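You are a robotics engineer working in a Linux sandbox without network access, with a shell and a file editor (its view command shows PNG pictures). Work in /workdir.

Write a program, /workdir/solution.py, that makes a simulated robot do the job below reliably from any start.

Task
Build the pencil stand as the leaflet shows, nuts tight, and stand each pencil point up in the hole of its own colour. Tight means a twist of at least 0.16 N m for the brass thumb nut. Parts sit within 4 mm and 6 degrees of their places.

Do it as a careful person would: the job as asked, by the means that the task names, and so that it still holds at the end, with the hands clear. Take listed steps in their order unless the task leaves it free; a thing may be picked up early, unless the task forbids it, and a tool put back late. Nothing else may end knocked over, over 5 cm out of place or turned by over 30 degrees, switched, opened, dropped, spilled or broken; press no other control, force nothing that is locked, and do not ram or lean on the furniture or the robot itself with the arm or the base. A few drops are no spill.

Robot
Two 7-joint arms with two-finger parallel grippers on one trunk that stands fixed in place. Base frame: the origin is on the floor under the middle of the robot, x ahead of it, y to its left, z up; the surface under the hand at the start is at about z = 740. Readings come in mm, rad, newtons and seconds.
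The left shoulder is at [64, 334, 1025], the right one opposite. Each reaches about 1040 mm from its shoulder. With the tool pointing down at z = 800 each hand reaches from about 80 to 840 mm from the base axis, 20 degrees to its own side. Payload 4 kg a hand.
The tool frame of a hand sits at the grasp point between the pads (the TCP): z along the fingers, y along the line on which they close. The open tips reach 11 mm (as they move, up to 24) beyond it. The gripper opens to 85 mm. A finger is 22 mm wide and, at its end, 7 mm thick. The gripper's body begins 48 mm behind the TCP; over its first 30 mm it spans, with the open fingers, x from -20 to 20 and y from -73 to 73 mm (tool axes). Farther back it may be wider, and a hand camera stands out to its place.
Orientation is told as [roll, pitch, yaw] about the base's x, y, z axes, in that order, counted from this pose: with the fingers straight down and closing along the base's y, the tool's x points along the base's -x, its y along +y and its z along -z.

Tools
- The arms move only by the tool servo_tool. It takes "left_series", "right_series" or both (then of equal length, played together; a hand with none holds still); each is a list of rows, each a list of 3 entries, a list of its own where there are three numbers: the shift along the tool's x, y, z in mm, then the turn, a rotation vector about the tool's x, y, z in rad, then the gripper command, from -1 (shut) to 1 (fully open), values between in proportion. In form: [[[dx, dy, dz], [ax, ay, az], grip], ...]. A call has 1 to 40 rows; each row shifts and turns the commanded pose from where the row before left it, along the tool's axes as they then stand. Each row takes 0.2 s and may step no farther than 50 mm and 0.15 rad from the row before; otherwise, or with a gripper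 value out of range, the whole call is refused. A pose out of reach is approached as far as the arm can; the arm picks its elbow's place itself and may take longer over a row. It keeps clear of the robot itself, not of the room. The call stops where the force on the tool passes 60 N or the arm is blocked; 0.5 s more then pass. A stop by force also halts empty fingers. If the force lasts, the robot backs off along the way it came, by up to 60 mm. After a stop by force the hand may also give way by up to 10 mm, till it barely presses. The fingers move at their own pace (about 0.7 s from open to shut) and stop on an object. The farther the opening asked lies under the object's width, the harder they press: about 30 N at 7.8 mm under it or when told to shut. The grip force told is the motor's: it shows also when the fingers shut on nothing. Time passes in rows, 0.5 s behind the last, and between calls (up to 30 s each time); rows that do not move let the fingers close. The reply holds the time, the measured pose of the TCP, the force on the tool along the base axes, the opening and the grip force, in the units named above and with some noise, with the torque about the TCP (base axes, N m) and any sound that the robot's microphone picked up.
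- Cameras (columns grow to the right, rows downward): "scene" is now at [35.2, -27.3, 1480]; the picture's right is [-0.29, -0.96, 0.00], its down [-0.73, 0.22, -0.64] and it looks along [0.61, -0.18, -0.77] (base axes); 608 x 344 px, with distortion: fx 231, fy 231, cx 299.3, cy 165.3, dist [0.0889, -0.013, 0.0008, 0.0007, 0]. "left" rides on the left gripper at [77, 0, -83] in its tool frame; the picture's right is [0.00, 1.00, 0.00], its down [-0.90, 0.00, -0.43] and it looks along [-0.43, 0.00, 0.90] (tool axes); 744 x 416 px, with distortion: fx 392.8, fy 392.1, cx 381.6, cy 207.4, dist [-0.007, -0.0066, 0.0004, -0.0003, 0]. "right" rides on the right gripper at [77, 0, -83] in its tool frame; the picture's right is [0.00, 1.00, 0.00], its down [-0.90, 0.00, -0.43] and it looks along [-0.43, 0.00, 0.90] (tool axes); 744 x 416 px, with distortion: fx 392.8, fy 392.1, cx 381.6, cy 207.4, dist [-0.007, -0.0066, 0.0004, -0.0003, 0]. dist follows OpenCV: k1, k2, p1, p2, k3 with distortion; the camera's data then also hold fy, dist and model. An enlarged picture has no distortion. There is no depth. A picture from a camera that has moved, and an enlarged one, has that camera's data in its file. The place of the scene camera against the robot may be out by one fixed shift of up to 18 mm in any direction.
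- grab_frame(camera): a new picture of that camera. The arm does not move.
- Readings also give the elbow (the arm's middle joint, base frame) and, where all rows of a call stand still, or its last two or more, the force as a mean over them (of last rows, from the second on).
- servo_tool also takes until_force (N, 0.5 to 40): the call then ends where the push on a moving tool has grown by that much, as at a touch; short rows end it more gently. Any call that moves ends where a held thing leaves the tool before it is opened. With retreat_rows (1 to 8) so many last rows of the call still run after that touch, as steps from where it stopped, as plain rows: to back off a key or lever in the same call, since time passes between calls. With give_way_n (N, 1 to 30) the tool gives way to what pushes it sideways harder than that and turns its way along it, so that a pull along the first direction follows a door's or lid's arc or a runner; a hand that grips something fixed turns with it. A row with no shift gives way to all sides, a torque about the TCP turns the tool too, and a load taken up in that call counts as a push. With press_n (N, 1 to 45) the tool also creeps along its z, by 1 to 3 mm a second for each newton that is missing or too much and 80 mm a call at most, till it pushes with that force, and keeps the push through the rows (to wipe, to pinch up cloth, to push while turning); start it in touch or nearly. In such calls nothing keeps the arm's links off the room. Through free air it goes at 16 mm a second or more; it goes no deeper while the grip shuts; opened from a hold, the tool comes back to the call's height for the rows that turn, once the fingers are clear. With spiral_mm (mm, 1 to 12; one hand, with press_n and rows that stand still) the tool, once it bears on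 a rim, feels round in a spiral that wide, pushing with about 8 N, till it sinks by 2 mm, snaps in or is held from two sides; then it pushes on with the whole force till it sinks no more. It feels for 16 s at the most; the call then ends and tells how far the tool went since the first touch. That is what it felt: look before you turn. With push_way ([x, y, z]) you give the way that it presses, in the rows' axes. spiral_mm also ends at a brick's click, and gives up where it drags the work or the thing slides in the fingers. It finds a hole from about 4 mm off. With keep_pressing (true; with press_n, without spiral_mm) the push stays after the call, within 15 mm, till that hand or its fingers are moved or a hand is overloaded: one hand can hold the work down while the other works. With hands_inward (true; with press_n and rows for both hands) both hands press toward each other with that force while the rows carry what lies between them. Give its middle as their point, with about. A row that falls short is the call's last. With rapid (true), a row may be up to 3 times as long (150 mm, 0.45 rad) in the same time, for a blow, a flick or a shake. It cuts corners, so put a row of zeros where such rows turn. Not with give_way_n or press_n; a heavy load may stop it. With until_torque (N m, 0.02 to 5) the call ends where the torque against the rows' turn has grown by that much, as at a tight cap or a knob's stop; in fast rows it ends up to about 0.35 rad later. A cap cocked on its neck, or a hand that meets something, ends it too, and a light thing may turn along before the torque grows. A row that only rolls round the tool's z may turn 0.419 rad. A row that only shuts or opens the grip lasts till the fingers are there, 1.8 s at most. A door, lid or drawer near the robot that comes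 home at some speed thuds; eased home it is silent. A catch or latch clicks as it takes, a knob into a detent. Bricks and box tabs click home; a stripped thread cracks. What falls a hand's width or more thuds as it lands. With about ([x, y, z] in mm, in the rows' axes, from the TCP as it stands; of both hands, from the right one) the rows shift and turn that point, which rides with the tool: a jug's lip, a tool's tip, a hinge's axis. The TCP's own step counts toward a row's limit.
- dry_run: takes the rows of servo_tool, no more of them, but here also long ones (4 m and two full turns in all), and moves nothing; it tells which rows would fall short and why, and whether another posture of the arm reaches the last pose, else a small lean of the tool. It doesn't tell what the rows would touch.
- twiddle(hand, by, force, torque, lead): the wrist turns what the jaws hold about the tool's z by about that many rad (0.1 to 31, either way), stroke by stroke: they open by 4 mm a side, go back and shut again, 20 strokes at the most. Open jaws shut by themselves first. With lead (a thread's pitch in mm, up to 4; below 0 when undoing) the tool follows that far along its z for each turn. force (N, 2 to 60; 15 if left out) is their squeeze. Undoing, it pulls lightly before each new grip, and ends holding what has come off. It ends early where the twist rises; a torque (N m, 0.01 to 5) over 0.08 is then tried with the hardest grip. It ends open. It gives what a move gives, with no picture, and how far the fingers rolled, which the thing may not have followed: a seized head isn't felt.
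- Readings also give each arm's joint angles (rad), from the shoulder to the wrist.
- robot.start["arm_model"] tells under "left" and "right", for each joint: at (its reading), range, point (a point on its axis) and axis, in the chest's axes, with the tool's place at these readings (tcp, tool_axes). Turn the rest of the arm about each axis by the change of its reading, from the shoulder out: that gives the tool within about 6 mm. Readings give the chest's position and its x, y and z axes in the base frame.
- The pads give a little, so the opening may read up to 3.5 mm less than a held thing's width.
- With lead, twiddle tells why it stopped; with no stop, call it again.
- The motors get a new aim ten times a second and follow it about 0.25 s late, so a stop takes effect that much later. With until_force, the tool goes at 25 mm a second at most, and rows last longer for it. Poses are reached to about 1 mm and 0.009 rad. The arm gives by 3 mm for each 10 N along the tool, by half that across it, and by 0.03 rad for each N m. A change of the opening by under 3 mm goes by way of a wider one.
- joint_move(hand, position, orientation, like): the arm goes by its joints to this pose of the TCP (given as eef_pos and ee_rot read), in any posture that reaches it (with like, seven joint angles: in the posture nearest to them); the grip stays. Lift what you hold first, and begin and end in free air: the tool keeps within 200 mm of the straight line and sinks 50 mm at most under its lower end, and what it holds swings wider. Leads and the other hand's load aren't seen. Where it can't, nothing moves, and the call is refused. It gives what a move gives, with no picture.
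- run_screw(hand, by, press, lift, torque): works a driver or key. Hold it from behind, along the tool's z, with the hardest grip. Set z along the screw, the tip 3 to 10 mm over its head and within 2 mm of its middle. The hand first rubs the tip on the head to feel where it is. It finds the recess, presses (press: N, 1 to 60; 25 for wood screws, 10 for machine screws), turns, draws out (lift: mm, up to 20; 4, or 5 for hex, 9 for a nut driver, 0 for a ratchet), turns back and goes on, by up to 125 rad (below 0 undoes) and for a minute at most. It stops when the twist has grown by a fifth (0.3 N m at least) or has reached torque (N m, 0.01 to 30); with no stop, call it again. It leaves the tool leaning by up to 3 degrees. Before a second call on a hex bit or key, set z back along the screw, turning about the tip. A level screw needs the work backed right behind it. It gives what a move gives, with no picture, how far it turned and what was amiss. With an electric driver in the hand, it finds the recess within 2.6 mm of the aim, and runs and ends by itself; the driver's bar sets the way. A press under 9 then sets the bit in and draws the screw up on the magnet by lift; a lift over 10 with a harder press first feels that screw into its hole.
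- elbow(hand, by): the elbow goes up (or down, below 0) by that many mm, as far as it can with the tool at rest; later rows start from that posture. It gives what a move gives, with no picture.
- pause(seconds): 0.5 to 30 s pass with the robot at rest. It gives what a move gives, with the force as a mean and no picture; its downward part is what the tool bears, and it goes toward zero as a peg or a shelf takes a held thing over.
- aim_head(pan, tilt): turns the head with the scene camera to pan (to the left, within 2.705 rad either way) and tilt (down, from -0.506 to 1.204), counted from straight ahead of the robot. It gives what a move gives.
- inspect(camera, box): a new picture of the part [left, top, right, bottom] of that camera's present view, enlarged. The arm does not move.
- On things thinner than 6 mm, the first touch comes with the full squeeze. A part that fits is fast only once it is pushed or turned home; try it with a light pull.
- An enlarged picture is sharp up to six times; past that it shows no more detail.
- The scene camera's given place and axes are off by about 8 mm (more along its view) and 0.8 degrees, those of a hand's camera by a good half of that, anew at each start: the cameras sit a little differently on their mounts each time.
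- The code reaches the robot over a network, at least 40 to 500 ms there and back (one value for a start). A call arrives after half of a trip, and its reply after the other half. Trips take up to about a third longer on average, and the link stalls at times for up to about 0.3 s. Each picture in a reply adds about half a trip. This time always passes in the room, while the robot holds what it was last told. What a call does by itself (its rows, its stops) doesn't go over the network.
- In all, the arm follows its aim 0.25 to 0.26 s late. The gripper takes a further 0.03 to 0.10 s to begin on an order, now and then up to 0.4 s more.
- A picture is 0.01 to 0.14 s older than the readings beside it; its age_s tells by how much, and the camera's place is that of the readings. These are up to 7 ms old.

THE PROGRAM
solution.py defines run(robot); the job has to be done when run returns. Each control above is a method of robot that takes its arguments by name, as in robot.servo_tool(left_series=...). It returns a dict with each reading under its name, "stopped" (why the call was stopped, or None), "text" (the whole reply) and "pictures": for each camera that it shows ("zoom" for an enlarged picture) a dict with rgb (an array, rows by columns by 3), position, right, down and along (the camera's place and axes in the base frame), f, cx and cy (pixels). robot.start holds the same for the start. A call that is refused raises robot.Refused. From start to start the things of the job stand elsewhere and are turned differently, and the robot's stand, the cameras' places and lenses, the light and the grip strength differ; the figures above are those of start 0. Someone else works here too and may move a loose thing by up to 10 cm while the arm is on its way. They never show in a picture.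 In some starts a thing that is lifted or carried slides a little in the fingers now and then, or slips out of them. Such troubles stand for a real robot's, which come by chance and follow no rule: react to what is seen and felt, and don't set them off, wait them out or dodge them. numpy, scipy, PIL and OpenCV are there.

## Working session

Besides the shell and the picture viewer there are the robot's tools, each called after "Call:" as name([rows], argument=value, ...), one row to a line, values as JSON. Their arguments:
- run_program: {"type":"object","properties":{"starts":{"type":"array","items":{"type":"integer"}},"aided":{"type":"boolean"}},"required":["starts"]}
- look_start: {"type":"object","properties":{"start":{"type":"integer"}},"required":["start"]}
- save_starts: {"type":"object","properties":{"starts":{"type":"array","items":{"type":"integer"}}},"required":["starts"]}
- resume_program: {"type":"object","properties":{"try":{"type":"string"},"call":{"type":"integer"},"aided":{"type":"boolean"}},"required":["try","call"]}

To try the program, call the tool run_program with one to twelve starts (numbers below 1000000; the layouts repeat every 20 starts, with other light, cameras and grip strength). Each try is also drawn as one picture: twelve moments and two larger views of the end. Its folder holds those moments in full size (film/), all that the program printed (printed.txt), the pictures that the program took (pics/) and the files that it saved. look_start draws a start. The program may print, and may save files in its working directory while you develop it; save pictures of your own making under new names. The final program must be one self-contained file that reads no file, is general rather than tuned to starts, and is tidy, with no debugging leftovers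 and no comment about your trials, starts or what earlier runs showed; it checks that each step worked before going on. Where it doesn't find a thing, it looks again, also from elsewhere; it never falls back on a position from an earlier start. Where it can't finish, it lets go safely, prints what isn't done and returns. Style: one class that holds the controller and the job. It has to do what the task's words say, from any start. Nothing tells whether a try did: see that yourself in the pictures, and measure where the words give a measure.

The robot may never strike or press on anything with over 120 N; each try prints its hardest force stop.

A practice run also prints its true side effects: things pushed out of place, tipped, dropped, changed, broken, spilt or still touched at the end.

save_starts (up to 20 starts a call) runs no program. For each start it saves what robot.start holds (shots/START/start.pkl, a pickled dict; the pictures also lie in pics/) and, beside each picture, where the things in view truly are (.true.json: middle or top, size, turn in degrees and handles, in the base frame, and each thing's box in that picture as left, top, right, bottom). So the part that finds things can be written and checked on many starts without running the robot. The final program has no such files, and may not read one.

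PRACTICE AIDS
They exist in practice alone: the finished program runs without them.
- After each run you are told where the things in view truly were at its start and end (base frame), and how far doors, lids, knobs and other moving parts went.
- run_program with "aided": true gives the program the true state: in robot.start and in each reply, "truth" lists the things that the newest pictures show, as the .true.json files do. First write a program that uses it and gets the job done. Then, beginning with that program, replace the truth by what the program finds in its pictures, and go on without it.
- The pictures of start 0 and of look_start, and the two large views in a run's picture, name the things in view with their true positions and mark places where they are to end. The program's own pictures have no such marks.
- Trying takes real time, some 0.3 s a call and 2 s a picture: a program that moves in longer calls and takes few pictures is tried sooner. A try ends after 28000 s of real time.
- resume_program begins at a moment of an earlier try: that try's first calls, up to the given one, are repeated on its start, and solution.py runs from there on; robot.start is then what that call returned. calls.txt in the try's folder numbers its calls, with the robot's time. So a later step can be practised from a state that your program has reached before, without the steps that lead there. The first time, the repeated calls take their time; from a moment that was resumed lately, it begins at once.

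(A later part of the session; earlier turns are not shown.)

```bash
cd /workdir; cat dev/p5_job.py
```

```text
class PencilStand:
    """Drives the two arms and builds the stand. A step that goes wrong raises RuntimeError."""

    def __init__(self, robot):
        self.robot, self.now = robot, robot.start
        model = robot.start["arm_model"]
        self.shoulder = {h: np.r_[model[h]["point"][0][:2], model[h]["point"][1][2]] + robot.start["chest position"]
                         for h in HANDS}
        self.lens = {h: robot.start["pictures"][h] for h in HANDS}
        self.gap = dict.fromkeys(HANDS, 85.0)
        self.held = dict.fromkeys(HANDS)
        self.cameras = {h: Item(mount=np.zeros(6), bias=np.zeros(3), gain=np.ones(3, np.float32)) for h in HANDS}
        self.aim = {h: self.pose(h) for h in HANDS}
        self.base = np.array([600, -100, BASE_TOP, 0])
        self.built = [part_at("base", self.base[:3] - 13 * UP)]
        self.built += [part_at("stud", foot + 33 * UP) for foot in studs_of(self.base)]
        self.loose = []
        self.ground = self.tray = self.leaflet = np.zeros((0, 3))

    # Moving

    def pose(self, hand):
        R = Rotation.from_euler("xyz", self.now[hand + "_ee_rot"]).as_matrix() @ np.diag([-1.0, 1.0, -1.0])
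        return self.now[hand + "_eef_pos"] + self.cameras[hand].bias, R

    def load(self, hand):
        """What the hand holds, in the base frame."""
        return carried(self.held[hand], *self.pose(hand))

    def steps(self, hand, waypoints, stride=48.0):
        """Poses one row apart through the waypoints, rolling the way that the last joint allows."""
        p0, R0 = self.aim[hand]
        roll = roll_of(self.shoulder[hand], p0, R0)
        if abs(roll) > rad(150):
            roll = math.copysign(roll, self.now[hand + "_joint angles"][6] * (1 if hand == "left" else -1))
        path = []
        for p1, R1 in waypoints:
            tilt = swing(R0[:, 2], R1[:, 2])
            change = roll_of(self.shoulder[hand], p1, R1) - roll
            twist = change + wrap(turn_of((turn(tilt) @ R0).T @ R1)[2] - change)
            n = math.ceil(max(norm(tilt) / 0.14, norm(p1 - p0) / stride, 1))
            spare = max(abs(twist) - math.sqrt((0.145 * n) ** 2 - norm(tilt) ** 2), 0) * np.sign(twist)
            count = math.ceil(abs(spare) / 0.41)
            path += [(p0, R0 @ turn([0, 0, spare * (k + 1) / count])) for k in range(count)]
            path += [(p0 + (p1 - p0) * s, turn(tilt * s) @ R0 @ turn([0, 0, spare + (twist - spare) * s]))
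                     for s in np.r_[1:n + 1, n] / n]
            p0, R0, roll = p1, R1, roll + change
        return path[:-1]

    def play(self, paths, **options):
        """Runs the hands along their paths; returns why they stopped early, or None."""
        count, stop = max(map(len, paths.values())), None
        for first in range(0, count, 40):
            series = {}
            for hand, path in paths.items():
                poses = [self.aim[hand]] + [path[min(k, len(path) - 1)] for k in range(first, min(first + 40, count))]
                series[hand + "_series"] = [
                    [(R.T @ (q - p)).round(3).tolist(), turn_of(R.T @ Q).round(6).tolist(), self.gap[hand] / 42.5 - 1]
                    for (p, R), (q, Q) in zip(poses, poses[1:])]
                self.aim[hand] = poses[-1]
            self.now = self.robot.servo_tool(**series, **options)
            stop = self.now["stopped"] or next((key for key in self.now if "out of reach" in key), None)
            if stop:
                break
        for hand in paths:
            (p, R), (q, Q) = self.aim[hand], self.pose(hand)
            off = turn_of(Q @ R.T)
            log("      miss", q - p, off * 1000)
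            if stop or "press_n" in options or norm(q - p) > 4 or norm(off) > 0.02:
                self.aim[hand] = q, Q
            else:
                self.aim[hand] = p + (q - p) * (0.8 if count > 6 else 0.4), turn(0.3 * off) @ R
        for hand, held in self.held.items():
            if held and self.now[hand + "_grip_width"] < 0.8 * WIDTH[held.kind] - 3.5:
                self.held[hand] = None
                raise RuntimeError(f"the {held.kind} slipped out of the {hand} hand")
        return stop

    def move(self, hand, *waypoints, stride=48.0):
        stop = self.play({hand: self.steps(hand, waypoints, stride)})
        if stop:
            raise RuntimeError(f"the {hand} hand was stopped: {stop}")

    def shift(self, hand, by, stride=25.0):
        p, R = self.aim[hand]
        self.move(hand, (p + by, R), stride=stride)

    def feel(self, hand, by, force, stride=5.0):
        """Shifts the hand until it touches something; tells whether it did."""
        p, R = self.aim[hand]
        return bool(self.play({hand: self.steps(hand, [(p + by, R)], stride)}, until_force=force))

    def settle(self, hand, p, R, tip=(0, 0, 0)):
        """Moves to the pose, again if the point tip of the tool's frame has missed its place."""
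        for _ in range(3):
            self.move(hand, (p, R), stride=25.0)
            q, Q = self.pose(hand)
            if norm(p + R @ tip - q - Q @ tip) < 1.3:
                break

    def grip(self, hand, gap):
        self.gap[hand] = gap
        self.play({hand: [self.aim[hand]]})
        return self.now[hand + "_grip_width"]

    def obstacles(self, but=None):
        return np.vstack([self.leaflet] + [surface(part) for part in self.loose + self.built if part is not but])

    def room(self, hand, p, R, points):
        """The least distance of the hand at this pose, and of its load, from the points and the table."""
        held = self.held[hand]
        gap = WIDTH[held.kind] if held else self.gap[hand]
        low = min(lowest(p, R, gap), underside(carried(held, p, R)) if held else 1e3)
        return min(clearance(points, p, R, gap, held), low - TABLE, 20 + 5 * (729 - wrist_distance(self.shoulder[hand], p, R)))

    def route(self, hand, p, R, vias=()):
        """A path to the pose, no higher than it needs to be to keep clear of everything."""
        other = HANDS[hand == "left"]
        points = np.vstack([self.obstacles(), self.ground[::3], hand_points(*self.pose(other), self.gap[other])])
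        p0, R0 = self.aim[hand]
        enough = min(18, self.room(hand, p0, R0, points), self.room(hand, p, R, points)) - 1

        def raised(q, Q, z):
            q = np.r_[q[:2], z]
            while wrist_distance(self.shoulder[hand], q, Q) > 727:
                q[:2] += 4 * unit((self.shoulder[hand] - q + WRIST * Q[:, 2])[:2])
            return q, Q

        inward = (p0 + p) / 2 + 130 * unit(self.shoulder[hand] - (p0 + p) / 2)
        best = -math.inf, None
        for rise in (0, 25, 50, 80, 120, 170, 230):
            z = min(max(p0[2], p[2]) + rise, 1150)
            for via in ([], *vias, [inward]):
                way = [raised(p0, R0, z)] * bool(z > p0[2] + 1) + [raised(q, R, z) for q in via]
                way += [raised(p, R, z)] * bool(z > p[2] + 1) + [(p, R)]
                least = 18
                for pose in self.steps(hand, way, 20.0):
                    least = min(least, self.room(hand, *pose, points))
                    if least <= best[0]:
                        break
                if least >= enough:
                    return self.steps(hand, way)
                best = max(best, (least, way), key=itemgetter(0))
        if best[0] < min(2, enough):
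            raise RuntimeError(f"no free way for the {hand} hand")
        return self.steps(hand, best[1])

    def travel(self, vias=(), **poses):
        stop = self.play({hand: self.route(hand, *pose, vias) for hand, pose in poses.items()})
        if stop:
            raise RuntimeError(f"a hand was stopped on its way: {stop}")

    # Looking

    def viewpoint(self, hand, target, heading, slant, distance, spins):
        """A free pose whose camera sees the target along about this heading and slant from the vertical."""
        options, shoulder = [], self.shoulder[hand]
        for h, s, d, spin in product(range(-90, 91, 15), (0, -10, 10), (0, 60, 130), spins):
            R = tool_axes(heading + rad(h), rad(slant + s + 19.5)) @ turn(SIGHTLINE * rad(spin))
            p = target - R @ (CAMERA_AT + (distance + d) * SIGHTLINE)
            if reach(shoulder, p, R) > 10:
                cost = abs(h) + 2 * abs(s) + 0.3 * d + 15 * abs(math.sin(rad(spin))) + strain(shoulder, p, R)
                options.append((cost, p, R))
        points = self.obstacles()
        for _, p, R in sorted(options, key=itemgetter(0)):
            if self.room(hand, p, R, points) > 19:
                return p, R
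        raise RuntimeError("no place to look from")

    def look(self, hand, target, radius=1e3):
        """A picture from the hand's camera, enlarged to show radius (mm) around the target."""
        lens = self.lens[hand]
        p, R = self.pose(hand)
        q = (R.T @ (target - p) - CAMERA_AT) @ CAMERA_AXES
        size = np.array(lens["rgb"].shape[1::-1])
        half = size / size[1] * np.clip(lens["f"] * (radius + 10) / max(q[2], 50), 40, size[1] / 2)
        middle = np.clip([lens["cx"], lens["cy"]] + lens["f"] * q[:2] / max(q[2], 50), half, size - half)
        reply = self.robot.inspect(camera=hand, box=[int(x) for x in np.r_[middle - half, middle + half]])
        return make_view(reply["pictures"]["zoom"], self.cameras[hand], norm(q), self.now[hand + "_grip_width"])

    def look_from(self, hand, target, radius, *angles, spins=range(0, 360, 45)):
        """One picture for each (heading from the arm's own, slant, distance)."""
        views = []
        for heading, slant, distance in angles:
            heading = bearing(target - self.shoulder[hand]) + rad(heading)
            self.travel(**{hand: self.viewpoint(hand, target, heading, slant, distance, spins)})
            views.append(self.look(hand, target, radius))
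        return views

    def park(self, hand):
        side = 1 if hand == "left" else -1
        self.travel(**{hand: (np.array([400, side * 520, 1030.0]), tool_axes(rad(-side * 20), rad(15)))})

    def overview(self, variant=0):
        """Slanting pictures of the whole work from both hands."""
        views, swerve = [], (0, 20, -20)[variant % 3]
        for x, y, heading, slant in ((560, 130, 75, 32), (660, 130, 15, 20)):
            targets = {"left": np.array([x, y - 70, TABLE]), "right": np.array([x, -y - 70, TABLE])}
            self.travel(**{h: self.viewpoint(h, targets[h], rad(side * heading + swerve), slant, 450, (0, 45, -45))
                           for h, side in zip(HANDS, (-1, 1))})
            views += [self.look(h, targets[h]) for h in HANDS]
        return views

    def calibrate(self):
        """Finds the base, and sets the colours and true places of both hand cameras by it."""
        self.travel(left=(np.array([430, 200, 1080.0]), tool_axes(rad(-15))),
                    right=(np.array([440, -330, 1080.0]), tool_axes(0)))
        for variant in range(3):
            views = self.overview(variant)
            for camera in self.cameras.values():
                camera.gain = TABLE_COLOUR / np.mean([table_colour(v) for v in views if v.camera is camera], 0)
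            score, base = max((find_wheel(v, "base", [600, -100, BASE_TOP], (250, 400)) for v in views[1::2]),
                              key=itemgetter(0))
            if score > 0.45:
                break
        else:
            raise RuntimeError("the base is not to be seen")
        self.set_base(base)
        self.leaflet = find_leaflet(views, self.built[0])
        self.park("left")
        close = self.look_from("right", base[:3], 72, (90, 22, 250), (-90, 22, 250), spins=[0])
        outward = bearing(base[:3] - self.shoulder["right"])
        for side in (1, -1):
            beside = base[:3] + 100 * level(outward + side * rad(100))
            self.travel(right=self.viewpoint("right", beside, outward + math.pi, 20, 300, [180]))
            close.append(self.look("right", base[:3], 72))
        base, share = fit_camera(close, base)
        if share < 0.6:
            raise RuntimeError("the base does not show clearly")
        self.set_base(turned_to_fit(close, base, self.on_base()[1:]))
        self.park("right")
        close = self.look_from("left", base[:3], 72, (45, 30, 320), (-45, 30, 280), spins=[0])
        close += [v for v in views[::2] if in_sight(v, self.built[0])]
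        self.cameras["left"].bias += (base - fit_camera(close, base, known=base)[0])[:3]
        self.park("left")
        return views

    def on_base(self):
        """What is built so far, in the base's own frame."""
        return [in_tool(part, self.base[:3], turn(self.base[3] * UP)) for part in self.built]

    def set_base(self, base):
        self.built = [carried(part, base[:3], turn(base[3] * UP)) for part in self.on_base()]
        self.base = base

    def wheel(self):
        """The kind and pose of the stand's topmost wheel."""
        for part in self.built:
            if part.kind == "ring":
                return "ring", np.r_[end_of(part, 1), bearing(part.red)]
        return "base", self.base

    def unhidden(self, view, shift=0.0):
        """The view without the things that stand in front of the stand's wheel."""
        things = [altered(part, at=part.at + shift) for part in self.built if part.kind in ("nut", "cup", "pencil")]
        things += [self.load("right")] if self.held["right"] else []
        top = self.wheel()[1][2]
        return covered(view, [points[points[:, 2] > top - 4] for points in map(surface, things) if points[:, 2].max() > top])

    def check_stand(self):
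        """Corrects the stand's place by a picture from where the right hand is, and returns the picture."""
        kind, wheel = self.wheel()
        view = self.look("right", wheel[:3], 85)
        seen, share = fit_wheel_edges([self.unhidden(view)], kind, wheel, (3, 3, 0.01, 0.05), reaches=(3, 2, 1, 0.6))
        log("STAND", share, (seen - wheel) * [1, 1, 1, 57])
        if share < 0.3:
            self.find_stand()
            return None
        self.set_base(self.base + seen - wheel)
        return view

    def find_stand(self):
        """Finds the stand anew, near where it was."""
        kind, wheel = self.wheel()
        seen = wheel
        for radius, half, distance in ((190, 130, 340), (80, 12, 260)):
            views = self.look_from("right", seen[:3], radius, (70, 25, distance), (-70, 25, distance))
            score, seen = max((find_wheel(v, kind, seen[:3], half) for v in views), key=itemgetter(0))
        views = [self.unhidden(view, seen[:3] - wheel[:3]) for view in views]
        seen, share = fit_wheel_edges(views, kind, seen, (3, 3, 0.01, 0.05), reaches=(2, 1, 0.6))
        log("FOUND STAND", score, share, seen)
        if share < 0.3:
            raise RuntimeError("the stand is not to be seen")
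        self.set_base(turned_to_fit(views, seen, self.on_base()[1:]) if kind == "base" else self.base + seen - wheel)

    def take_stock(self, views):
        """Lists the loose parts and the low things that the fingers must not land on."""
        centre, half = np.array([600, -130, 0]), (270, 420)
        known = list(self.built)
        self.loose = []
        if not self.count("ring"):
            score, ring = max((find_wheel(v, "ring", centre + 768 * UP, half) for v in views), key=itemgetter(0))
            if score > 0.66:
                self.loose.append(part_at("ring", ring[:3] - 4 * UP, red=level(ring[3])))
        for kind, total in (("cup", 1), ("spacer", 3), ("nut", 3)):
            self.loose += find_parts(views, kind, centre, half, known + self.loose)[:total - self.count(kind)]
        self.tray = find_flat(views, "tray", TABLE + 16, centre - [0, 300, 0], (300, 400))
        self.ground = np.vstack([find_flat(views, "board", TABLE + 8, centre, (300, 500)), self.tray])

    def count(self, kind):
        return sum(part.kind == kind for part in self.built)

    def examine(self, part):
        """The part's exact pose, from two close pictures."""
        size = math.hypot(RADIUS[part.kind], LENGTH[part.kind] / 2)
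        views = self.look_from("right", part.at, size + 15, (55, 40, 240), (-55, 40, 240))
        if part.kind == "ring":
            scores, sightings = zip(*[find_wheel(v, "ring", end_of(part, 1), 25) for v in views])
            wheel, share = fit_wheel(views, "ring", sightings)
            log("RING", scores, wheel, share)
            if min(scores) < 0.6 or share < 0.3:
                raise RuntimeError("the ring is not where it was")
            part.at, part.red = wheel[:3] - 4 * UP, level(wheel[3])
            return
        others = [other for other in self.loose + self.built if other is not part]
        found = find_parts(views, part.kind, part.at, size + 15, others)
        if not found:
            raise RuntimeError(f"the {part.kind} is not where it was")
        found, share = fit_part(views, min(found, key=lambda other: norm(other.at - part.at)), 3, 0.1, (1, 0.6))
        if found.axis[2] > math.cos(rad(4)):
            found, share = fit_part(views, part_at(part.kind, found.at), 2, 1e-4, (1, 0.6))
        if share < 0.4:
            raise RuntimeError(f"the {part.kind} does not show clearly")
        log("EXAMINED", found, share, underside(found))
        floors = self.base[2] - LENGTH["base"] + np.array([0, 8])
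        sink = min(underside(found) - floors, key=abs)
        part.at, part.axis = found.at - sink * UP * (abs(sink) < 3), found.axis
```

```bash
cd /workdir; cat dev/p6_parts.py dev/p7_pencils.py dev/harness.py dev/tail_pen.py dev/tail_parts.py
```

```text
    # Handling parts

    def placing(self, held, goals, points, margin=5.0):
        """The easiest free pose of the right hand that sets what it holds on one of the goals."""
        shoulder, gap = self.shoulder["right"], WIDTH[held.kind] + 8
        options = [(strain(shoulder, p, R) + goal.cost, p, R, goal) for goal in goals for p, R in poses_for(held, goal)
                   if R[2, 2] < -0.4 and (goal.drop == 0 or held.kind != "nut" or R[2, 2] < -0.999)]
        for _, p, R, goal in sorted(options, key=itemgetter(0)):
            if (min(reach(shoulder, q, R) for q in (p, p + (goal.drop + 15) * UP)) > margin
                    and lowest(p, R, gap) > TABLE + 1 and clearance(points, p, R, gap) > 0.5):
                return p, R, goal
        return None

    def gripping(self, part, goals):
        """The easiest grip on the part that also lets the hand set it on one of the goals."""
        shoulder, things = self.shoulder["right"], self.obstacles(but=part)
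        options = sorted(((cost + strain(shoulder, p, R) / 2, p, R, top) for cost, p, R, top in grips_on(part)
                          if lowest(p, R, WIDTH[part.kind]) > TABLE + 1 and reach(shoulder, p, R) > 7),
                         key=itemgetter(0))
        hopeless = set()
        for spare, room in ((12, 6), (7, 1.5)):
            gap = WIDTH[part.kind] + spare
            for _, p, R, top in options:
                held = in_tool(top, p, R)
                key = tuple(np.round(np.r_[held.at, 50 * held.axis, 50 * getattr(held, "red", UP)]))
                if key in hopeless or clearance(self.ground, p, R, gap) < 1.2 or any(
                        clearance(things, p - back * R[:, 2], R, gap) < room for back in (0, 15, 35)):
                    continue
                if self.placing(held, goals, things, 8):
                    return p, R, gap, top
                hopeless.add(key)
        return None

    def rests_for(self, part):
        """Free places within easy reach where the part can be set down, upright if possible."""
        points = np.vstack([self.obstacles(but=part), self.ground])
        grid = floor_plan(np.array([520, -200, TABLE]), (110, 280), 20.0).reshape(-1, 3)
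        free = cKDTree(points[:, :2]).query(grid[:, :2])[0] - RADIUS[part.kind]
        far = np.linalg.norm((grid - self.shoulder["right"])[:, :2], axis=1)
        cost = 8 * np.maximum(70 - free, 0) + np.abs(far - 520) + 0.2 * np.linalg.norm(grid - part.at, axis=1)
        spot = grid[cost.argmin()]
        if part.kind == "ring":
            return [[part_at("ring", spot + 4 * UP, red=level(rad(a)), drop=0, cost=0) for a in range(0, 360, 30)]]
        home = bearing(self.shoulder["right"] - spot)
        return [[standing_on(part.kind, spot, drop=0, cost=0)],
                [part_at(part.kind, spot + RADIUS[part.kind] * UP, level(home + rad(a)), drop=0, cost=abs(a))
                 for a in range(-90, 91, 30)]]

    def pick(self, part, p, R, gap, top):
        """Takes the part with the right hand and lifts it."""
        self.gap["right"] = gap
        self.travel(right=(p - 35 * R[:, 2], R))
        view = self.look("right", part.at, math.hypot(RADIUS[part.kind], LENGTH[part.kind] / 2) + 10)
        seen, share = fit_part([view], top, (2, 2, 0.01), 1e-4, (2, 1, 0.6))
        log("SEEN", seen, share, seen.at - part.at)
        if share < 0.25 or norm(seen.at - part.at) > 3:
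            raise RuntimeError(f"the {part.kind} has moved")
        p = p + (seen.at - part.at) / 2
        self.settle("right", p - 25 * R[:, 2], R)
        if self.feel("right", p - self.aim["right"][0], 6) and norm(p - self.pose("right")[0]) > 2.5:
            q, R = self.pose("right")
            tips = [q + R @ [x, side * (gap / 2 + 4), fingertip(gap)] for x in (-6, 6) for side in (-1, 1)]
            self.ground = np.vstack([self.ground] + tips)
            self.shift("right", -30 * R[:, 2])
            raise RuntimeError(f"a finger touched something beside the {part.kind}")
        width = self.grip("right", 0)
        if not -4 < width - WIDTH[part.kind] < 2:
            self.grip("right", gap)
            self.shift("right", -30 * R[:, 2])
            raise RuntimeError(f"the fingers did not close on the {part.kind}")
        held = in_tool(altered(seen, at=(seen.at + part.at) / 2), *self.pose("right"))
        held.at[1] = math.copysign(44, held.at[1]) if part.kind == "ring" else 0
        self.held["right"] = held
        self.loose = [other for other in self.loose if other is not part]
        self.shift("right", 25 * UP)
        log("HELD", held)

    def release(self, hand, back=30.0, gap=None):
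        """Lets go and draws the fingers back; returns the part where it was left."""
        part = self.load(hand)
        self.held[hand] = None
        self.grip(hand, gap or WIDTH[part.kind] + 8)
        self.shift(hand, -back * self.aim[hand][1][:, 2], min(back / 2, 40))
        return part

    def set_down(self, goals):
        p, R, goal = self.placing(self.held["right"], goals, self.obstacles())
        self.travel(right=(p + 15 * UP, R))
        self.settle("right", p + 10 * UP, R)
        self.feel("right", -22 * UP, 3, 2.5)
        self.release("right")
        self.loose.append(goal)
        return goal

    def fetch(self, kind, goals):
        """Gets a part of this kind into the right hand, in a grip that suits one of the goals."""
        parts = [part for part in self.loose if part.kind == kind]
        if not parts:
            raise RuntimeError(f"no {kind} is to be seen")
        part = min(parts, key=lambda part: norm(part.at - self.base[:3]))
        for _ in range(4):
            self.examine(part)
            grip = self.gripping(part, goals)
            if grip:
                return self.pick(part, *grip)
            for rests in self.rests_for(part):
                grip = self.gripping(part, rests)
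                if grip:
                    break
            else:
                raise RuntimeError(f"the {kind} cannot be gripped where it is")
            self.pick(part, *grip)
            part = self.set_down(rests)
        raise RuntimeError(f"the {kind} cannot be brought upright")

    def seats(self, kind, k):
        """Where the k-th part of this kind belongs, and through what drop it gets there."""
        centre, foot = self.base[:3], studs_of(self.base)[k % 3]
        if kind == "ring":
            near = unit(self.shoulder["right"] - centre)
            reds = [level(self.base[3] + rad(a)) for a in (0, 120, 240)]
            return [part_at(kind, centre + 54 * UP, red=red, drop=16, cost=-30 * red @ near) for red in reds]
        at, drop = {"spacer": (foot, 66), "nut": (foot + 58 * UP, 8), "cup": (centre, 58)}[kind]
        return [standing_on(kind, at, drop=drop, cost=0)]

    def check_load(self, view):
        """Corrects how the right hand holds its load, by a picture from its own camera."""
        seen, share = fit_part([view], self.load("right"), 2, 0.03, (4, 2, 1, 0.6))
        log("LOAD", share, in_tool(seen, *self.pose("right")), self.held["right"])

    def seating(self, kind, k):
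        way = self.placing(self.held["right"], self.seats(kind, k), self.obstacles())
        if not way:
            raise RuntimeError(f"the {kind} cannot be seated in this grip")
        return way

    def insert(self, kind, k):
        """Lowers what the right hand holds onto its seat."""
        view = None
        while not view:
            p, R, goal = self.seating(kind, k)
            self.travel(right=(p + (goal.drop + 12) * UP, R))
            view = self.look("right", self.load("right").at, 80) if kind == "ring" else self.check_stand()
        self.check_load(view)
        p, R, goal = self.seating(kind, k)
        self.settle("right", p + (goal.drop + 5) * UP, R, end_of(self.held["right"], -1))

        def left():
            return self.load("right").at[2] - goal.at[2]

        log("ABOVE", self.load("right").at - goal.at)
        self.feel("right", -11 * UP, 7, 2.0)
        for width in (2, 4):
            log("TOUCH", self.load("right").at - goal.at)
            if left() > goal.drop - (1 if kind == "nut" else 3):
                self.play({"right": [self.aim["right"]]}, press_n=8, spiral_mm=width, push_way=(R.T @ -UP).round(4).tolist())
        if kind != "nut" and 2 < left() < goal.drop - 3:
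            if left() > 12:
                self.feel("right", (6 - left()) * UP, 8)
            self.feel("right", -(left() + 5) * UP, 4, 1.5)
        log("TOUCH", self.load("right").at - goal.at)
        if kind != "nut" and left() > 3:
            self.shift("right", (goal.drop + 12 - left()) * UP)
            raise RuntimeError(f"the {kind} did not go home")
        return goal

    def tighten(self, goal):
        """Runs the nut in the right hand down its stud until it is tight."""
        nut, self.held["right"] = self.held["right"], None
        self.gap["right"], rolled = WIDTH["nut"] + 10, 0.0
        try:
            for _ in range(5):
                self.now = self.robot.twiddle(hand="right", by=31, force=15, torque=NUT_TORQUE, lead=NUT_PITCH)
                self.aim["right"] = self.pose("right")
                rolled += self.now["fingers rolled"]
                sunk = goal.at[2] - carried(nut, *self.pose("right")).at[2]
                log("TWIDDLE", rolled, sunk)
                if self.now["stopped"] and rolled > 25:
                    return
                if sunk > 0:
                    self.shift("right", (sunk + 1) * UP)
            raise RuntimeError("the nut did not get tight")
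        finally:
            self.shift("right", 30 * UP, 15)

    def fit(self, kind, k):
        self.fetch(kind, self.seats(kind, k))
        goal = self.insert(kind, k)
        if kind == "nut":
            self.tighten(goal)
        else:
            self.release("right")
        self.built.append(goal)
        self.check_stand()

    def recover(self, trial):
        """Puts down what is still held, and looks the work over anew."""
        held = self.held["right"]
        if held:
            self.set_down(sum(self.rests_for(self.load("right")), []))
        self.gap = dict.fromkeys(HANDS, 85.0) if self.pose("right")[0][2] > 900 else self.gap
        self.take_stock(self.overview(trial))
        log(self.loose)
        self.park("left")

    def persist(self, step, *args):
        for trial in range(5):
            try:
                return step(*args)
            except RuntimeError as trouble:
                print(f"Trying again: {trouble}.")
                self.recover(trial)
        raise RuntimeError("too many troubles")

    # Handling pencils. The right hand picks one up, the left turns it upright, and the right takes it by its point.

    def scan(self, centre, distance):
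        """Two pictures of a patch of the table, from its left and from its right."""
        views = []
        for heading in (65, -65):
            self.travel(right=self.viewpoint("right", centre, rad(heading), 22, distance, [heading]))
            views.append(self.look("right", centre, 0.45 * distance))
        return views

    def meeting(self):
        """The place beside the stand where the hands meet, and the left hand's axes there."""
        return np.array([min(self.base[0] - 132, 410), self.base[1] - 242, TABLE + 110]), tool_axes(rad(-75), rad(90))

    def bring_left(self):
        """Brings the left hand, level and with its wrist bent up, near the meeting place."""
        place, R = self.meeting()
        self.gap["left"], waiting = 30.0, place - 110 * R[:, 2]
        angles = Rotation.from_matrix(R @ turn([0, -0.2, 0]) @ np.diag([-1.0, 1.0, -1.0])).as_euler("xyz")
        self.now = self.robot.joint_move(hand="left", position=(waiting + 150 * UP).tolist(), orientation=angles.tolist(),
                                         like=[1.1, 0.7, 0, 1.6, 0, -1.0, 0])
        self.aim["left"] = self.pose("left")
        self.travel(left=(waiting, R))

    def pencil_grip(self, pencil):
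        """A free pose of the right hand, with its opening, that grips the pencil across."""
        shoulder, things = self.shoulder["right"], self.obstacles(but=pencil)
        options = []
        for along, side, lean, bite in product(range(-68, 69, 10), (-1, 1), (0, -15, 15, -30, 30), (4, 2.5)):
            x = side * pencil.axis
            z = turn(x * rad(lean)) @ unit(x * x[2] - UP)
            p, R = pencil.at + along * pencil.axis - (fingertip(15) - bite) * z, np.c_[x, np.cross(z, x), z]
            if reach(shoulder, p, R) > 7 and lowest(p, R, 12) > TABLE + 0.5:
                options.append((abs(along - 22) + 3 * abs(lean) - 5 * bite + strain(shoulder, p, R), p, R))
        for (gap, room), (_, p, R) in product(((15, 1.5), (12, 0.5), (11, -2)), sorted(options, key=itemgetter(0))):
            if all(clearance(things, p - back * R[:, 2], R, gap) > room for back in (0, 15, 35)):
                return p, R, gap
        raise RuntimeError(f"the {pencil.colour} pencil cannot be gripped where it is")

    def hand_over(self, giver, taker, p, back):
        """The taker goes on to p and grips the pencil; the giver lets go and draws back."""
        if self.feel(taker, p - self.aim[taker][0], 4) and norm(p - self.pose(taker)[0]) > 3:
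            self.shift(taker, -60 * self.aim[taker][1][:, 2])
            raise RuntimeError(f"the {taker} hand touched the pencil too soon")
        gap = self.gap[taker]
        if self.grip(taker, 0) < 3:
            self.grip(taker, gap)
            self.shift(taker, -60 * self.aim[taker][1][:, 2])
            raise RuntimeError(f"the {taker} hand did not get the pencil")
        held = in_tool(self.load(giver), *self.pose(taker))
        log("HANDED", held)
        self.held[taker] = altered(held, at=held.at * [1, 0, 1], axis=unit(held.axis * [1, 0, 1]))
        self.release(giver, back, 30.0)

    def turn_upright(self):
        """Changes the right hand's grip from across the pencil to along it, with the point inside the hand."""
        (place, upright), held = self.meeting(), self.held["right"]
        R = tool_axes(bearing(upright[:, 2]) + math.pi / 2)
        axis, taken = R[:, 0] * np.sign(held.axis[0]), -held.at[0] * held.axis[0]
        taken += -46 if taken > -25 else 46
        place = place + max(taken + 20, 0) * UP
        p, Q = place - (fingertip(8) - 9) * upright[:, 2], np.c_[axis, np.cross(upright[:, 2], axis), upright[:, 2]]
        self.travel(right=(place - taken * axis - R @ held.at, R), left=(p - 95 * Q[:, 2], Q))
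        self.move("left", (p - 30 * Q[:, 2], Q))
        self.hand_over("right", "left", p + self.load("right").at + taken * axis - place, 110 - taken)
        self.move("left", (self.aim["left"][0], upright))
        pencil = self.load("left")
        p = pencil.at + 48 * pencil.axis + fingertip(8) * UP
        self.move("right", (p + 50 * UP, R))
        self.hand_over("left", "right", p, 95)

    def threading(self, hole, R, z):
        """The pose that holds the pencil through the hole with its butt at height z, as upright as the reach allows."""
        shoulder, butt = self.shoulder["right"], end_of(self.held["right"], -1)
        for lean in np.radians(np.arange(0, 10, 0.25)):
            tilt = turn(lean * unit(np.cross(hole - shoulder, UP)))
            p = hole + (z - hole[2]) * tilt[:, 2] - tilt @ R @ butt
            if wrist_distance(shoulder, p, tilt @ R) < 725:
                break
        return p, tilt @ R

    def carry_round(self, k):
        """Carries the pencil round the stand to just above the k-th hole; returns the hand's axes there."""
        wheel, held = self.wheel()[1], self.held["right"]
        hole, (p0, R0) = holes_of(wheel)[k], self.aim["right"]
        first, last = bearing(p0 - wheel[:3]), bearing(hole - wheel[:3])
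        outward = bearing(hole - self.shoulder["right"])
        start = wrap(bearing(R0[:, 0]) - outward)
        end = wrap(last + math.pi / 2 - outward, math.pi)
        sweep, way = wrap(last - first), []
        for s in np.linspace(0, 1, 2 + int(abs(sweep) / 0.5)):
            R = tool_axes(outward + start + s * (end - start))
            R = turn(swing(R @ held.axis, UP)) @ R
            way.append(self.threading(around(wheel[:3], 95, first + s * sweep), R, wheel[2] + 14))
        self.move("right", (np.r_[p0[:2], way[0][0][2]], R0), *way, self.threading(hole, R, wheel[2] + 10))
        return R

    def sink(self, k, R):
        """Lowers the pencil through the k-th hole into its pocket."""
        hole, floor = holes_of(self.wheel()[1])[k], self.base[2]
        self.settle("right", *self.threading(hole, R, hole[2] + 6), end_of(self.held["right"], -1))
        log("ABOVE", end_of(self.load("right"), -1) - hole)
        miss = self.aim["right"][0] - self.threading(hole, R, hole[2] + 6)[0]
        heights = np.r_[np.arange(hole[2] + 4, hole[2] - 5, -2), np.arange(hole[2] - 15, floor + 5, -10), np.arange(floor + 3, floor - 25, -2)]
        heights = np.minimum.accumulate(heights)
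        path = [self.threading(hole, R, z) for z in heights]
        self.play({"right": [(p + miss, Q) for p, Q in path]}, until_force=4)
        log("SUNK", end_of(self.load("right"), -1) - hole)

import pickle, time, traceback
LOG = open("log.txt", "w")
def log(*a):
    LOG.write(" ".join(str(np.round(x, 2)) if isinstance(x, (np.ndarray, float)) else show(x) for x in a) + "\n"); LOG.flush()
def show(x):
    if isinstance(x, Item) and hasattr(x, "kind"):
        return "<%s %s %s %s>" % (getattr(x, "colour", "") + x.kind, x.at.round(1), x.axis.round(3), round(getattr(x, "score", 0), 2))
    if isinstance(x, (list, tuple)): return "[" + ", ".join(show(y) for y in x) + "]"
    if isinstance(x, np.ndarray): return str(x.round(2)) if x.size < 7 else "R(z=%s,x=%s)" % (x[:, 2].round(2), x[:, 0].round(2)) if x.shape == (3, 3) else "arr%s" % (x.shape,)
    if isinstance(x, Item): return "view"
    if isinstance(x, float): return "%.2f" % x
    return str(x)[:300]
np.set_printoptions(suppress=True, linewidth=200)
class Spy:
    def __init__(s, robot): s.robot = robot; s.start = robot.start; s.n = 0; s.Refused = robot.Refused; s.truth = {}
    def __getattr__(s, name):
        def call(**k):
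            r = getattr(s.robot, name)(**k); s.n += 1
            hands = [h for h in HANDS if h + "_series" in k or k.get("hand") == h]
            opts = {a: (len(b) if "series" in a else b) for a, b in k.items()}
            std = ("eef_pos", "ee_rot", "contact_force", "torque", "grip_width", "finger_force", "joint angles", "elbow", "chest", "head pan", "joints allow", "mean force")
            extra = {a: b for a, b in r.items() if a not in ("text", "pictures", "truth", "time") and not any(t in a for t in std) and b is not None}
            log("  #%d t=%.1f" % (s.n, r.get("time", 0)), name, opts, *["%s p=%s F=%s T=%s w=%s ff=%s j=%s" % (h, r[h + "_eef_pos"], r[h + "_contact_force"], r[h + "_torque"], r[h + "_grip_width"], r[h + "_finger_force"], np.round(r[h + "_joint angles"], 1).tolist()) for h in hands if h + "_eef_pos" in r], str(extra) if extra else "")
            if name in ("twiddle",) or "spiral_mm" in k: LOG.write("     TEXT " + " | ".join(l for l in r["text"].split("\n") if not l.startswith(("left_", "right_", "chest", "head", "time", "left joints", "right joints")))[:700] + "\n")
            return r
        return call
def trace(names, funcs=()):
    def wrapm(name, f, skip):
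        def g(*a, **k):
            if skip: log(">", name, show(a[skip:]), show(list(k.items())) if k else "")
            try: r = f(*a, **k)
            except RuntimeError as e:
                log("!", name, e); raise
            if r is not None: log("<", name, show(r))
            return r
        return g
    for name in names: setattr(PencilStand, name, wrapm(name, getattr(PencilStand, name), 1))
    for name in funcs: globals()[name] = wrapm(name, globals()[name], 0)
def dump(job, name="state.pkl"):
    pickle.dump({k: v for k, v in vars(job).items() if k not in ("robot",)}, open(name, "wb"))

trace(["calibrate", "pick", "pencil_grip", "hand_over", "release", "turn_upright", "carry_round", "sink", "scan", "bring_left"])
def run(robot):
    job = PencilStand(Spy(robot))
    try:
        T = robot.start["truth"]; T = T["things"] if isinstance(T, dict) else T
        P = {t["name"].split()[1]: part_at("pencil", t["centre"], level(rad(t["yaw"] + 180)), colour=t["name"].split()[1]) for t in T if "pencil" in t["name"]}
        views = job.calibrate()
        job.take_stock(views)
        log(job.loose); dump(job)
        centre = job.tray.mean(0); log("TRAY", centre, np.mean([p.at for p in P.values()], 0))
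        job.scan(centre, 300)
        for c, p in P.items():
            p.lacquer = np.array(LACQUERS[c], float); p.at = p.at + (job.base[2] - 766) * UP; job.loose.append(p)
        job.bring_left()
        for k, c in ((0, "red"), (2, "yellow"), (9, "grey"), (8, "white")):
            pencil = P[c]
            job.pick(pencil, *job.pencil_grip(pencil), pencil)
            if c == "white":
                place, _ = job.meeting()
                job.travel(right=(place + [20, 0, 20], tool_axes(rad(15))))
                job.release("right"); break
            job.turn_upright()
            job.look("right", job.load("right").at + 30 * UP, 45)
            job.look("left", job.load("right").at - 20 * UP, 80)
            if c == "grey":
                job.shift("right", 50 * UP); job.release("right", 60); continue
            job.shift("right", 70 * UP)
            job.built.append(part_at("ring", job.base[:3] + 54 * UP, red=level(job.base[3]))) if not job.count("ring") else 0
            R = job.carry_round(k)
            job.look("right", job.base[:3], 85)
            job.sink(k, R)
            job.shift("right", 80 * UP)
            job.built = [b for b in job.built if b.kind != "ring"]
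            place, _ = job.meeting()
            job.travel(right=(place + [30, -60, 190], tool_axes(rad(15))))
            job.release("right", 60)
        job.gap["right"] = 85
        job.shift("left", -100 * job.aim["left"][1][:, 2])
        job.scan(np.r_[job.meeting()[0][:2], TABLE], 420)
        job.scan(centre, 300)
    except Exception:
        print(traceback.format_exc())
    dump(job); print(len(job.loose), job.now["time"])

trace(["examine", "take_stock", "calibrate", "set_base", "fit", "pick", "gripping", "set_down", "release", "insert"], ["find_parts", "fit_wheel"])
def run(robot):
    job = PencilStand(Spy(robot))
    try:
        views = job.calibrate()
        job.take_stock(views)
        log(job.loose); dump(job)
        for kind, k in [("spacer", 0), ("spacer", 1), ("spacer", 2), ("ring", 0), ("nut", 0), ("nut", 1), ("nut", 2), ("cup", 0)]:
            job.persist(job.fit, kind, k)
            dump(job, "state_%d.pkl" % job.robot.n)
        job.look_from("right", job.base[:3] + 50 * UP, 80, (60, 50, 250), (-60, 50, 250))
    except Exception:
        print(traceback.format_exc())
    dump(job); print(len(job.loose), job.now["time"])
```

```bash
cd /workdir; ls runs; ls runs/017_start12 | head -30; cat dev/lg.py dev/pm.py dev/ed.py dev/lib.py; cat tmp/fake.py; cat tmp/t11.py; cat tmp/t13.py; cat tmp/t15.py
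```

```text
002_start7
003_start0
004_start1
005_start1
006_start0
007_start0
008_start0
008_start13
009_start14
009_start15
010_start0
010_start1
010_start10
010_start11
010_start2
010_start3
010_start4
010_start5
010_start6
010_start7
010_start8
010_start9
011_start12
011_start13
011_start16
011_start17
011_start18
011_start19
012_start0
012_start4
013_start0
014_start0
014_start15
014_start4
015_start0
015_start12
016_start0
016_start12
017_start0
017_start12
017_start14
017_start15
calls.txt
film
film.png
log.txt
pics
printed.txt
solution.py
state.pkl
import sys,re
# compact log view: lg.py run [from] [to] [regex]
L=open(sys.argv[1]+'/log.txt').read().split('\n')
a=int(sys.argv[2]) if len(sys.argv)>2 else 0; b=int(sys.argv[3]) if len(sys.argv)>3 else 10**9
n=0
for l in L:
    m=re.match(r'\s+#(\d+)',l)
    if m: n=int(m[1])
    if not a<=n<=b: continue
    if len(sys.argv)>4 and not re.search(sys.argv[4],l): continue
    if l.startswith('      miss') and not (len(sys.argv)>4 and 'miss' in sys.argv[4]): continue
    l=re.sub(r"stopped in row (\d+) \((\w)\w+ hand\): ([^;]*);.*",r"STOP\1\2 \3",l).replace('the force on the tool changed by as much as was asked','force')
    l=re.sub(r"\{'[\d.]+ times; it has[^}]*\}",'',l); l=re.sub(r" T=\[[^\]]*\]",'',l) if 'twiddle' not in l else l
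    l=l.replace('servo_tool ','').replace("_series'",'').replace("'",'').replace(', ',',').replace('t=0.0 ','').replace('  ',' ')
    print(l[:420])
import sys,cv2
sys.path.insert(0,'/workdir/dev'); from mont import mont; from data import runpics
# pm.py run calls(a-b,c,..) cols scale : montage of the run's pictures (by call number)
P=runpics(sys.argv[1]); out=[]
for part in sys.argv[2].split(','):
    a,b=(part.split('-')*2)[:2]
    for n in P:
        if int(a)<=n<=int(b):
            im=P[n]['rgb']; cv2.putText(im,str(n),(5,25),0,.9,(255,255,0),2); out.append(im)
mont(out,'/workdir/tmp/m.png',int(sys.argv[3]),float(sys.argv[4]))
def sub(f, old, new):
    p='/workdir/dev/'+f; s=open(p).read()
    assert s.count(old)==1, (f, s.count(old), old[:60])
    open(p,'w').write(s.replace(old,new))
def between(f, a, b, new):
    p='/workdir/dev/'+f; s=open(p).read()
    assert s.count(a)==1, (f, s.count(a), a)
    i=s.index(a); j=s.index(b,i+1) if b else len(s)
    open(p,'w').write(s[:i]+new+s[j:])
import sys,glob
exec(''.join(open(f).read() for f in sorted(glob.glob('/workdir/dev/p[1-4]*_*.py'))))
from data import *; from mont import mont
np.set_printoptions(suppress=True,linewidth=200)
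# a kinematic stand-in for the robot, to catch slips of the pen before a real run
import sys,math,numpy as np
from scipy.spatial.transform import Rotation as Rot
class Fake:
    class Refused(Exception): pass
    def __init__(s,now): s.start=now; s.r=dict(now); s.P={h:[np.array(now[h+'_eef_pos'],float),Rot.from_euler('xyz',now[h+'_ee_rot']).as_matrix()@np.diag([-1.,1,-1])] for h in('left','right')}; s.t=0; s.trail=[]
    def reply(s):
        r=dict(s.r,stopped=None,time=s.t)
        for h,(p,R) in s.P.items(): r[h+'_eef_pos']=p.tolist(); r[h+'_ee_rot']=Rot.from_matrix(R@np.diag([-1.,1,-1])).as_euler('xyz').tolist()
        return r
    def servo_tool(s,**k):
        for h in s.P:
            rows=k.get(h+'_series',[]); assert len(rows)<=40
            for d,w,g in rows:
                assert np.linalg.norm(d)<=50 and (np.linalg.norm(w)<=.15 or (np.linalg.norm(w)<=.419 and np.linalg.norm(d)==0 and abs(w[0])+abs(w[1])<1e-5)),(d,w)
                p,R=s.P[h]; s.P[h]=[p+R@d,R@Rot.from_rotvec(w).as_matrix()]; s.r[h+'_grip_width']=max(42.5*(g+1),7); s.t+=.2; s.trail.append((h,*s.P[h]))
        return s.reply()
    def joint_move(s,hand,position,orientation,like):
        s.P[hand]=[np.array(position),Rot.from_euler('xyz',orientation).as_matrix()@np.diag([-1.,1,-1])]; return s.reply()
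import sys,os,pickle,warnings; sys.path.insert(0,'/workdir/tmp'); sys.path.insert(0,'/workdir/dev'); os.chdir('/workdir/tmp')
exec(open('/workdir/solution.py').read())
from fake import Fake; from data import start
os.chdir('/workdir'); from t7 import true_pencils
st=pickle.load(open('runs/016_start0/state_247.pkl','rb'))
F=Fake(st['now']); F.start=start(0); job=PencilStand(F); vars(job).update(st); job.robot=Spy(F); job.tray=job.ground[job.ground[:,2]>750]
job.look=lambda *a:None
_fp=fit_part
def fit_part(v,p,*a): return p,1
P=true_pencils(0)
for c,p in P.items(): p.colour=c; job.loose.append(p)
job.scan(job.tray.mean(0),300); job.bring_left()
for k,c in enumerate(PAINTS):
    t=time.time(); t0=F.t; n0=job.robot.n; p=P[c]; job.pick(p,*job.pencil_grip(p),p); job.turn_upright(); pts=job.obstacles(); i=len(F.trail)
    R=job.carry_round(k); job.sink(k,R); 
    print(c,[round(clearance(pts[pts[:,2]>826],q,Q,8,job.held['right']),1) for h,q,Q in F.trail[i::3]], round(time.time()-t,1), round(F.t-t0), job.robot.n-n0)
    job.release('right',80); job.built.append(part_at('pencil',holes_of(job.wheel()[1])[k]+20*UP))
import sys,time; sys.path.insert(0,'dev'); sys.path.insert(0,'tmp')
from lib import *
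from t7 import true_pencils
def views_of(run,calls,distance=300,gap=85):
    P=runpics(run); C=state(run)['cameras']
    return [make_view(P[c],C[P[c]['cam']],distance,gap) for c in calls]
def scans(run):
    L=open(run+'/log.txt').read().split('> scan')[1:]
    return [[int(x) for x in re.findall(r'#(\d+) t=\S+ inspect',l.split('< scan')[0])] for l in L if '< scan' in l]
if __name__=='__main__':
  for n in (14,):
    run='runs/017_start%d'%n; V=views_of(run,scans(run)[0]); P=true_pencils(n); c=np.mean([p.at for p in P.values()],0)
    for v in V:
        t=time.time(); B=find_bars(v,c,(130,190)); print(time.time()-t, table_colour(v)*v.camera.gain)
        for b in B:
            k=min(P,key=lambda k:distance_to(P[k],b.at)); d=b.at-P[k].at
            print(k,round(b.score,2),round(d@P[k].axis),round(d@np.cross(UP,P[k].axis),1),round(abs(b.axis@P[k].axis),3),lacquer_of([v],b).round(),round(fit_ends([v],altered(b,lacquer=lacquer_of([v],b)),35)[1],2))
import sys; sys.path.insert(0,'tmp')
from t13 import *
for n in map(int,sys.argv[1:]):
    run='runs/017_start%d'%n; V=views_of(run,scans(run)[0]); P=true_pencils(n); c=np.mean([p.at for p in P.values()],0)
    for v in V: v.image*=129/(table_colour(v)*v.camera.gain).mean()
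    t=time.time(); F=find_pencils(V,c,(130,190)); print(n,time.time()-t)
    for b in F:
        k=min(P,key=lambda k:norm(P[k].at-b.at)); d=b.at-P[k].at
        print('%-7s'%k,'%.2f %.2f'%(b.score,fit_ends(V,b,3)[1]),np.round([d@P[k].axis,d@np.cross(UP,P[k].axis),d[2],math.degrees(norm(swing(b.axis,P[k].axis)))],1),b.lacquer.round(),round(float(colour_gap(b.lacquer,LACQUERS[k])),2))
```

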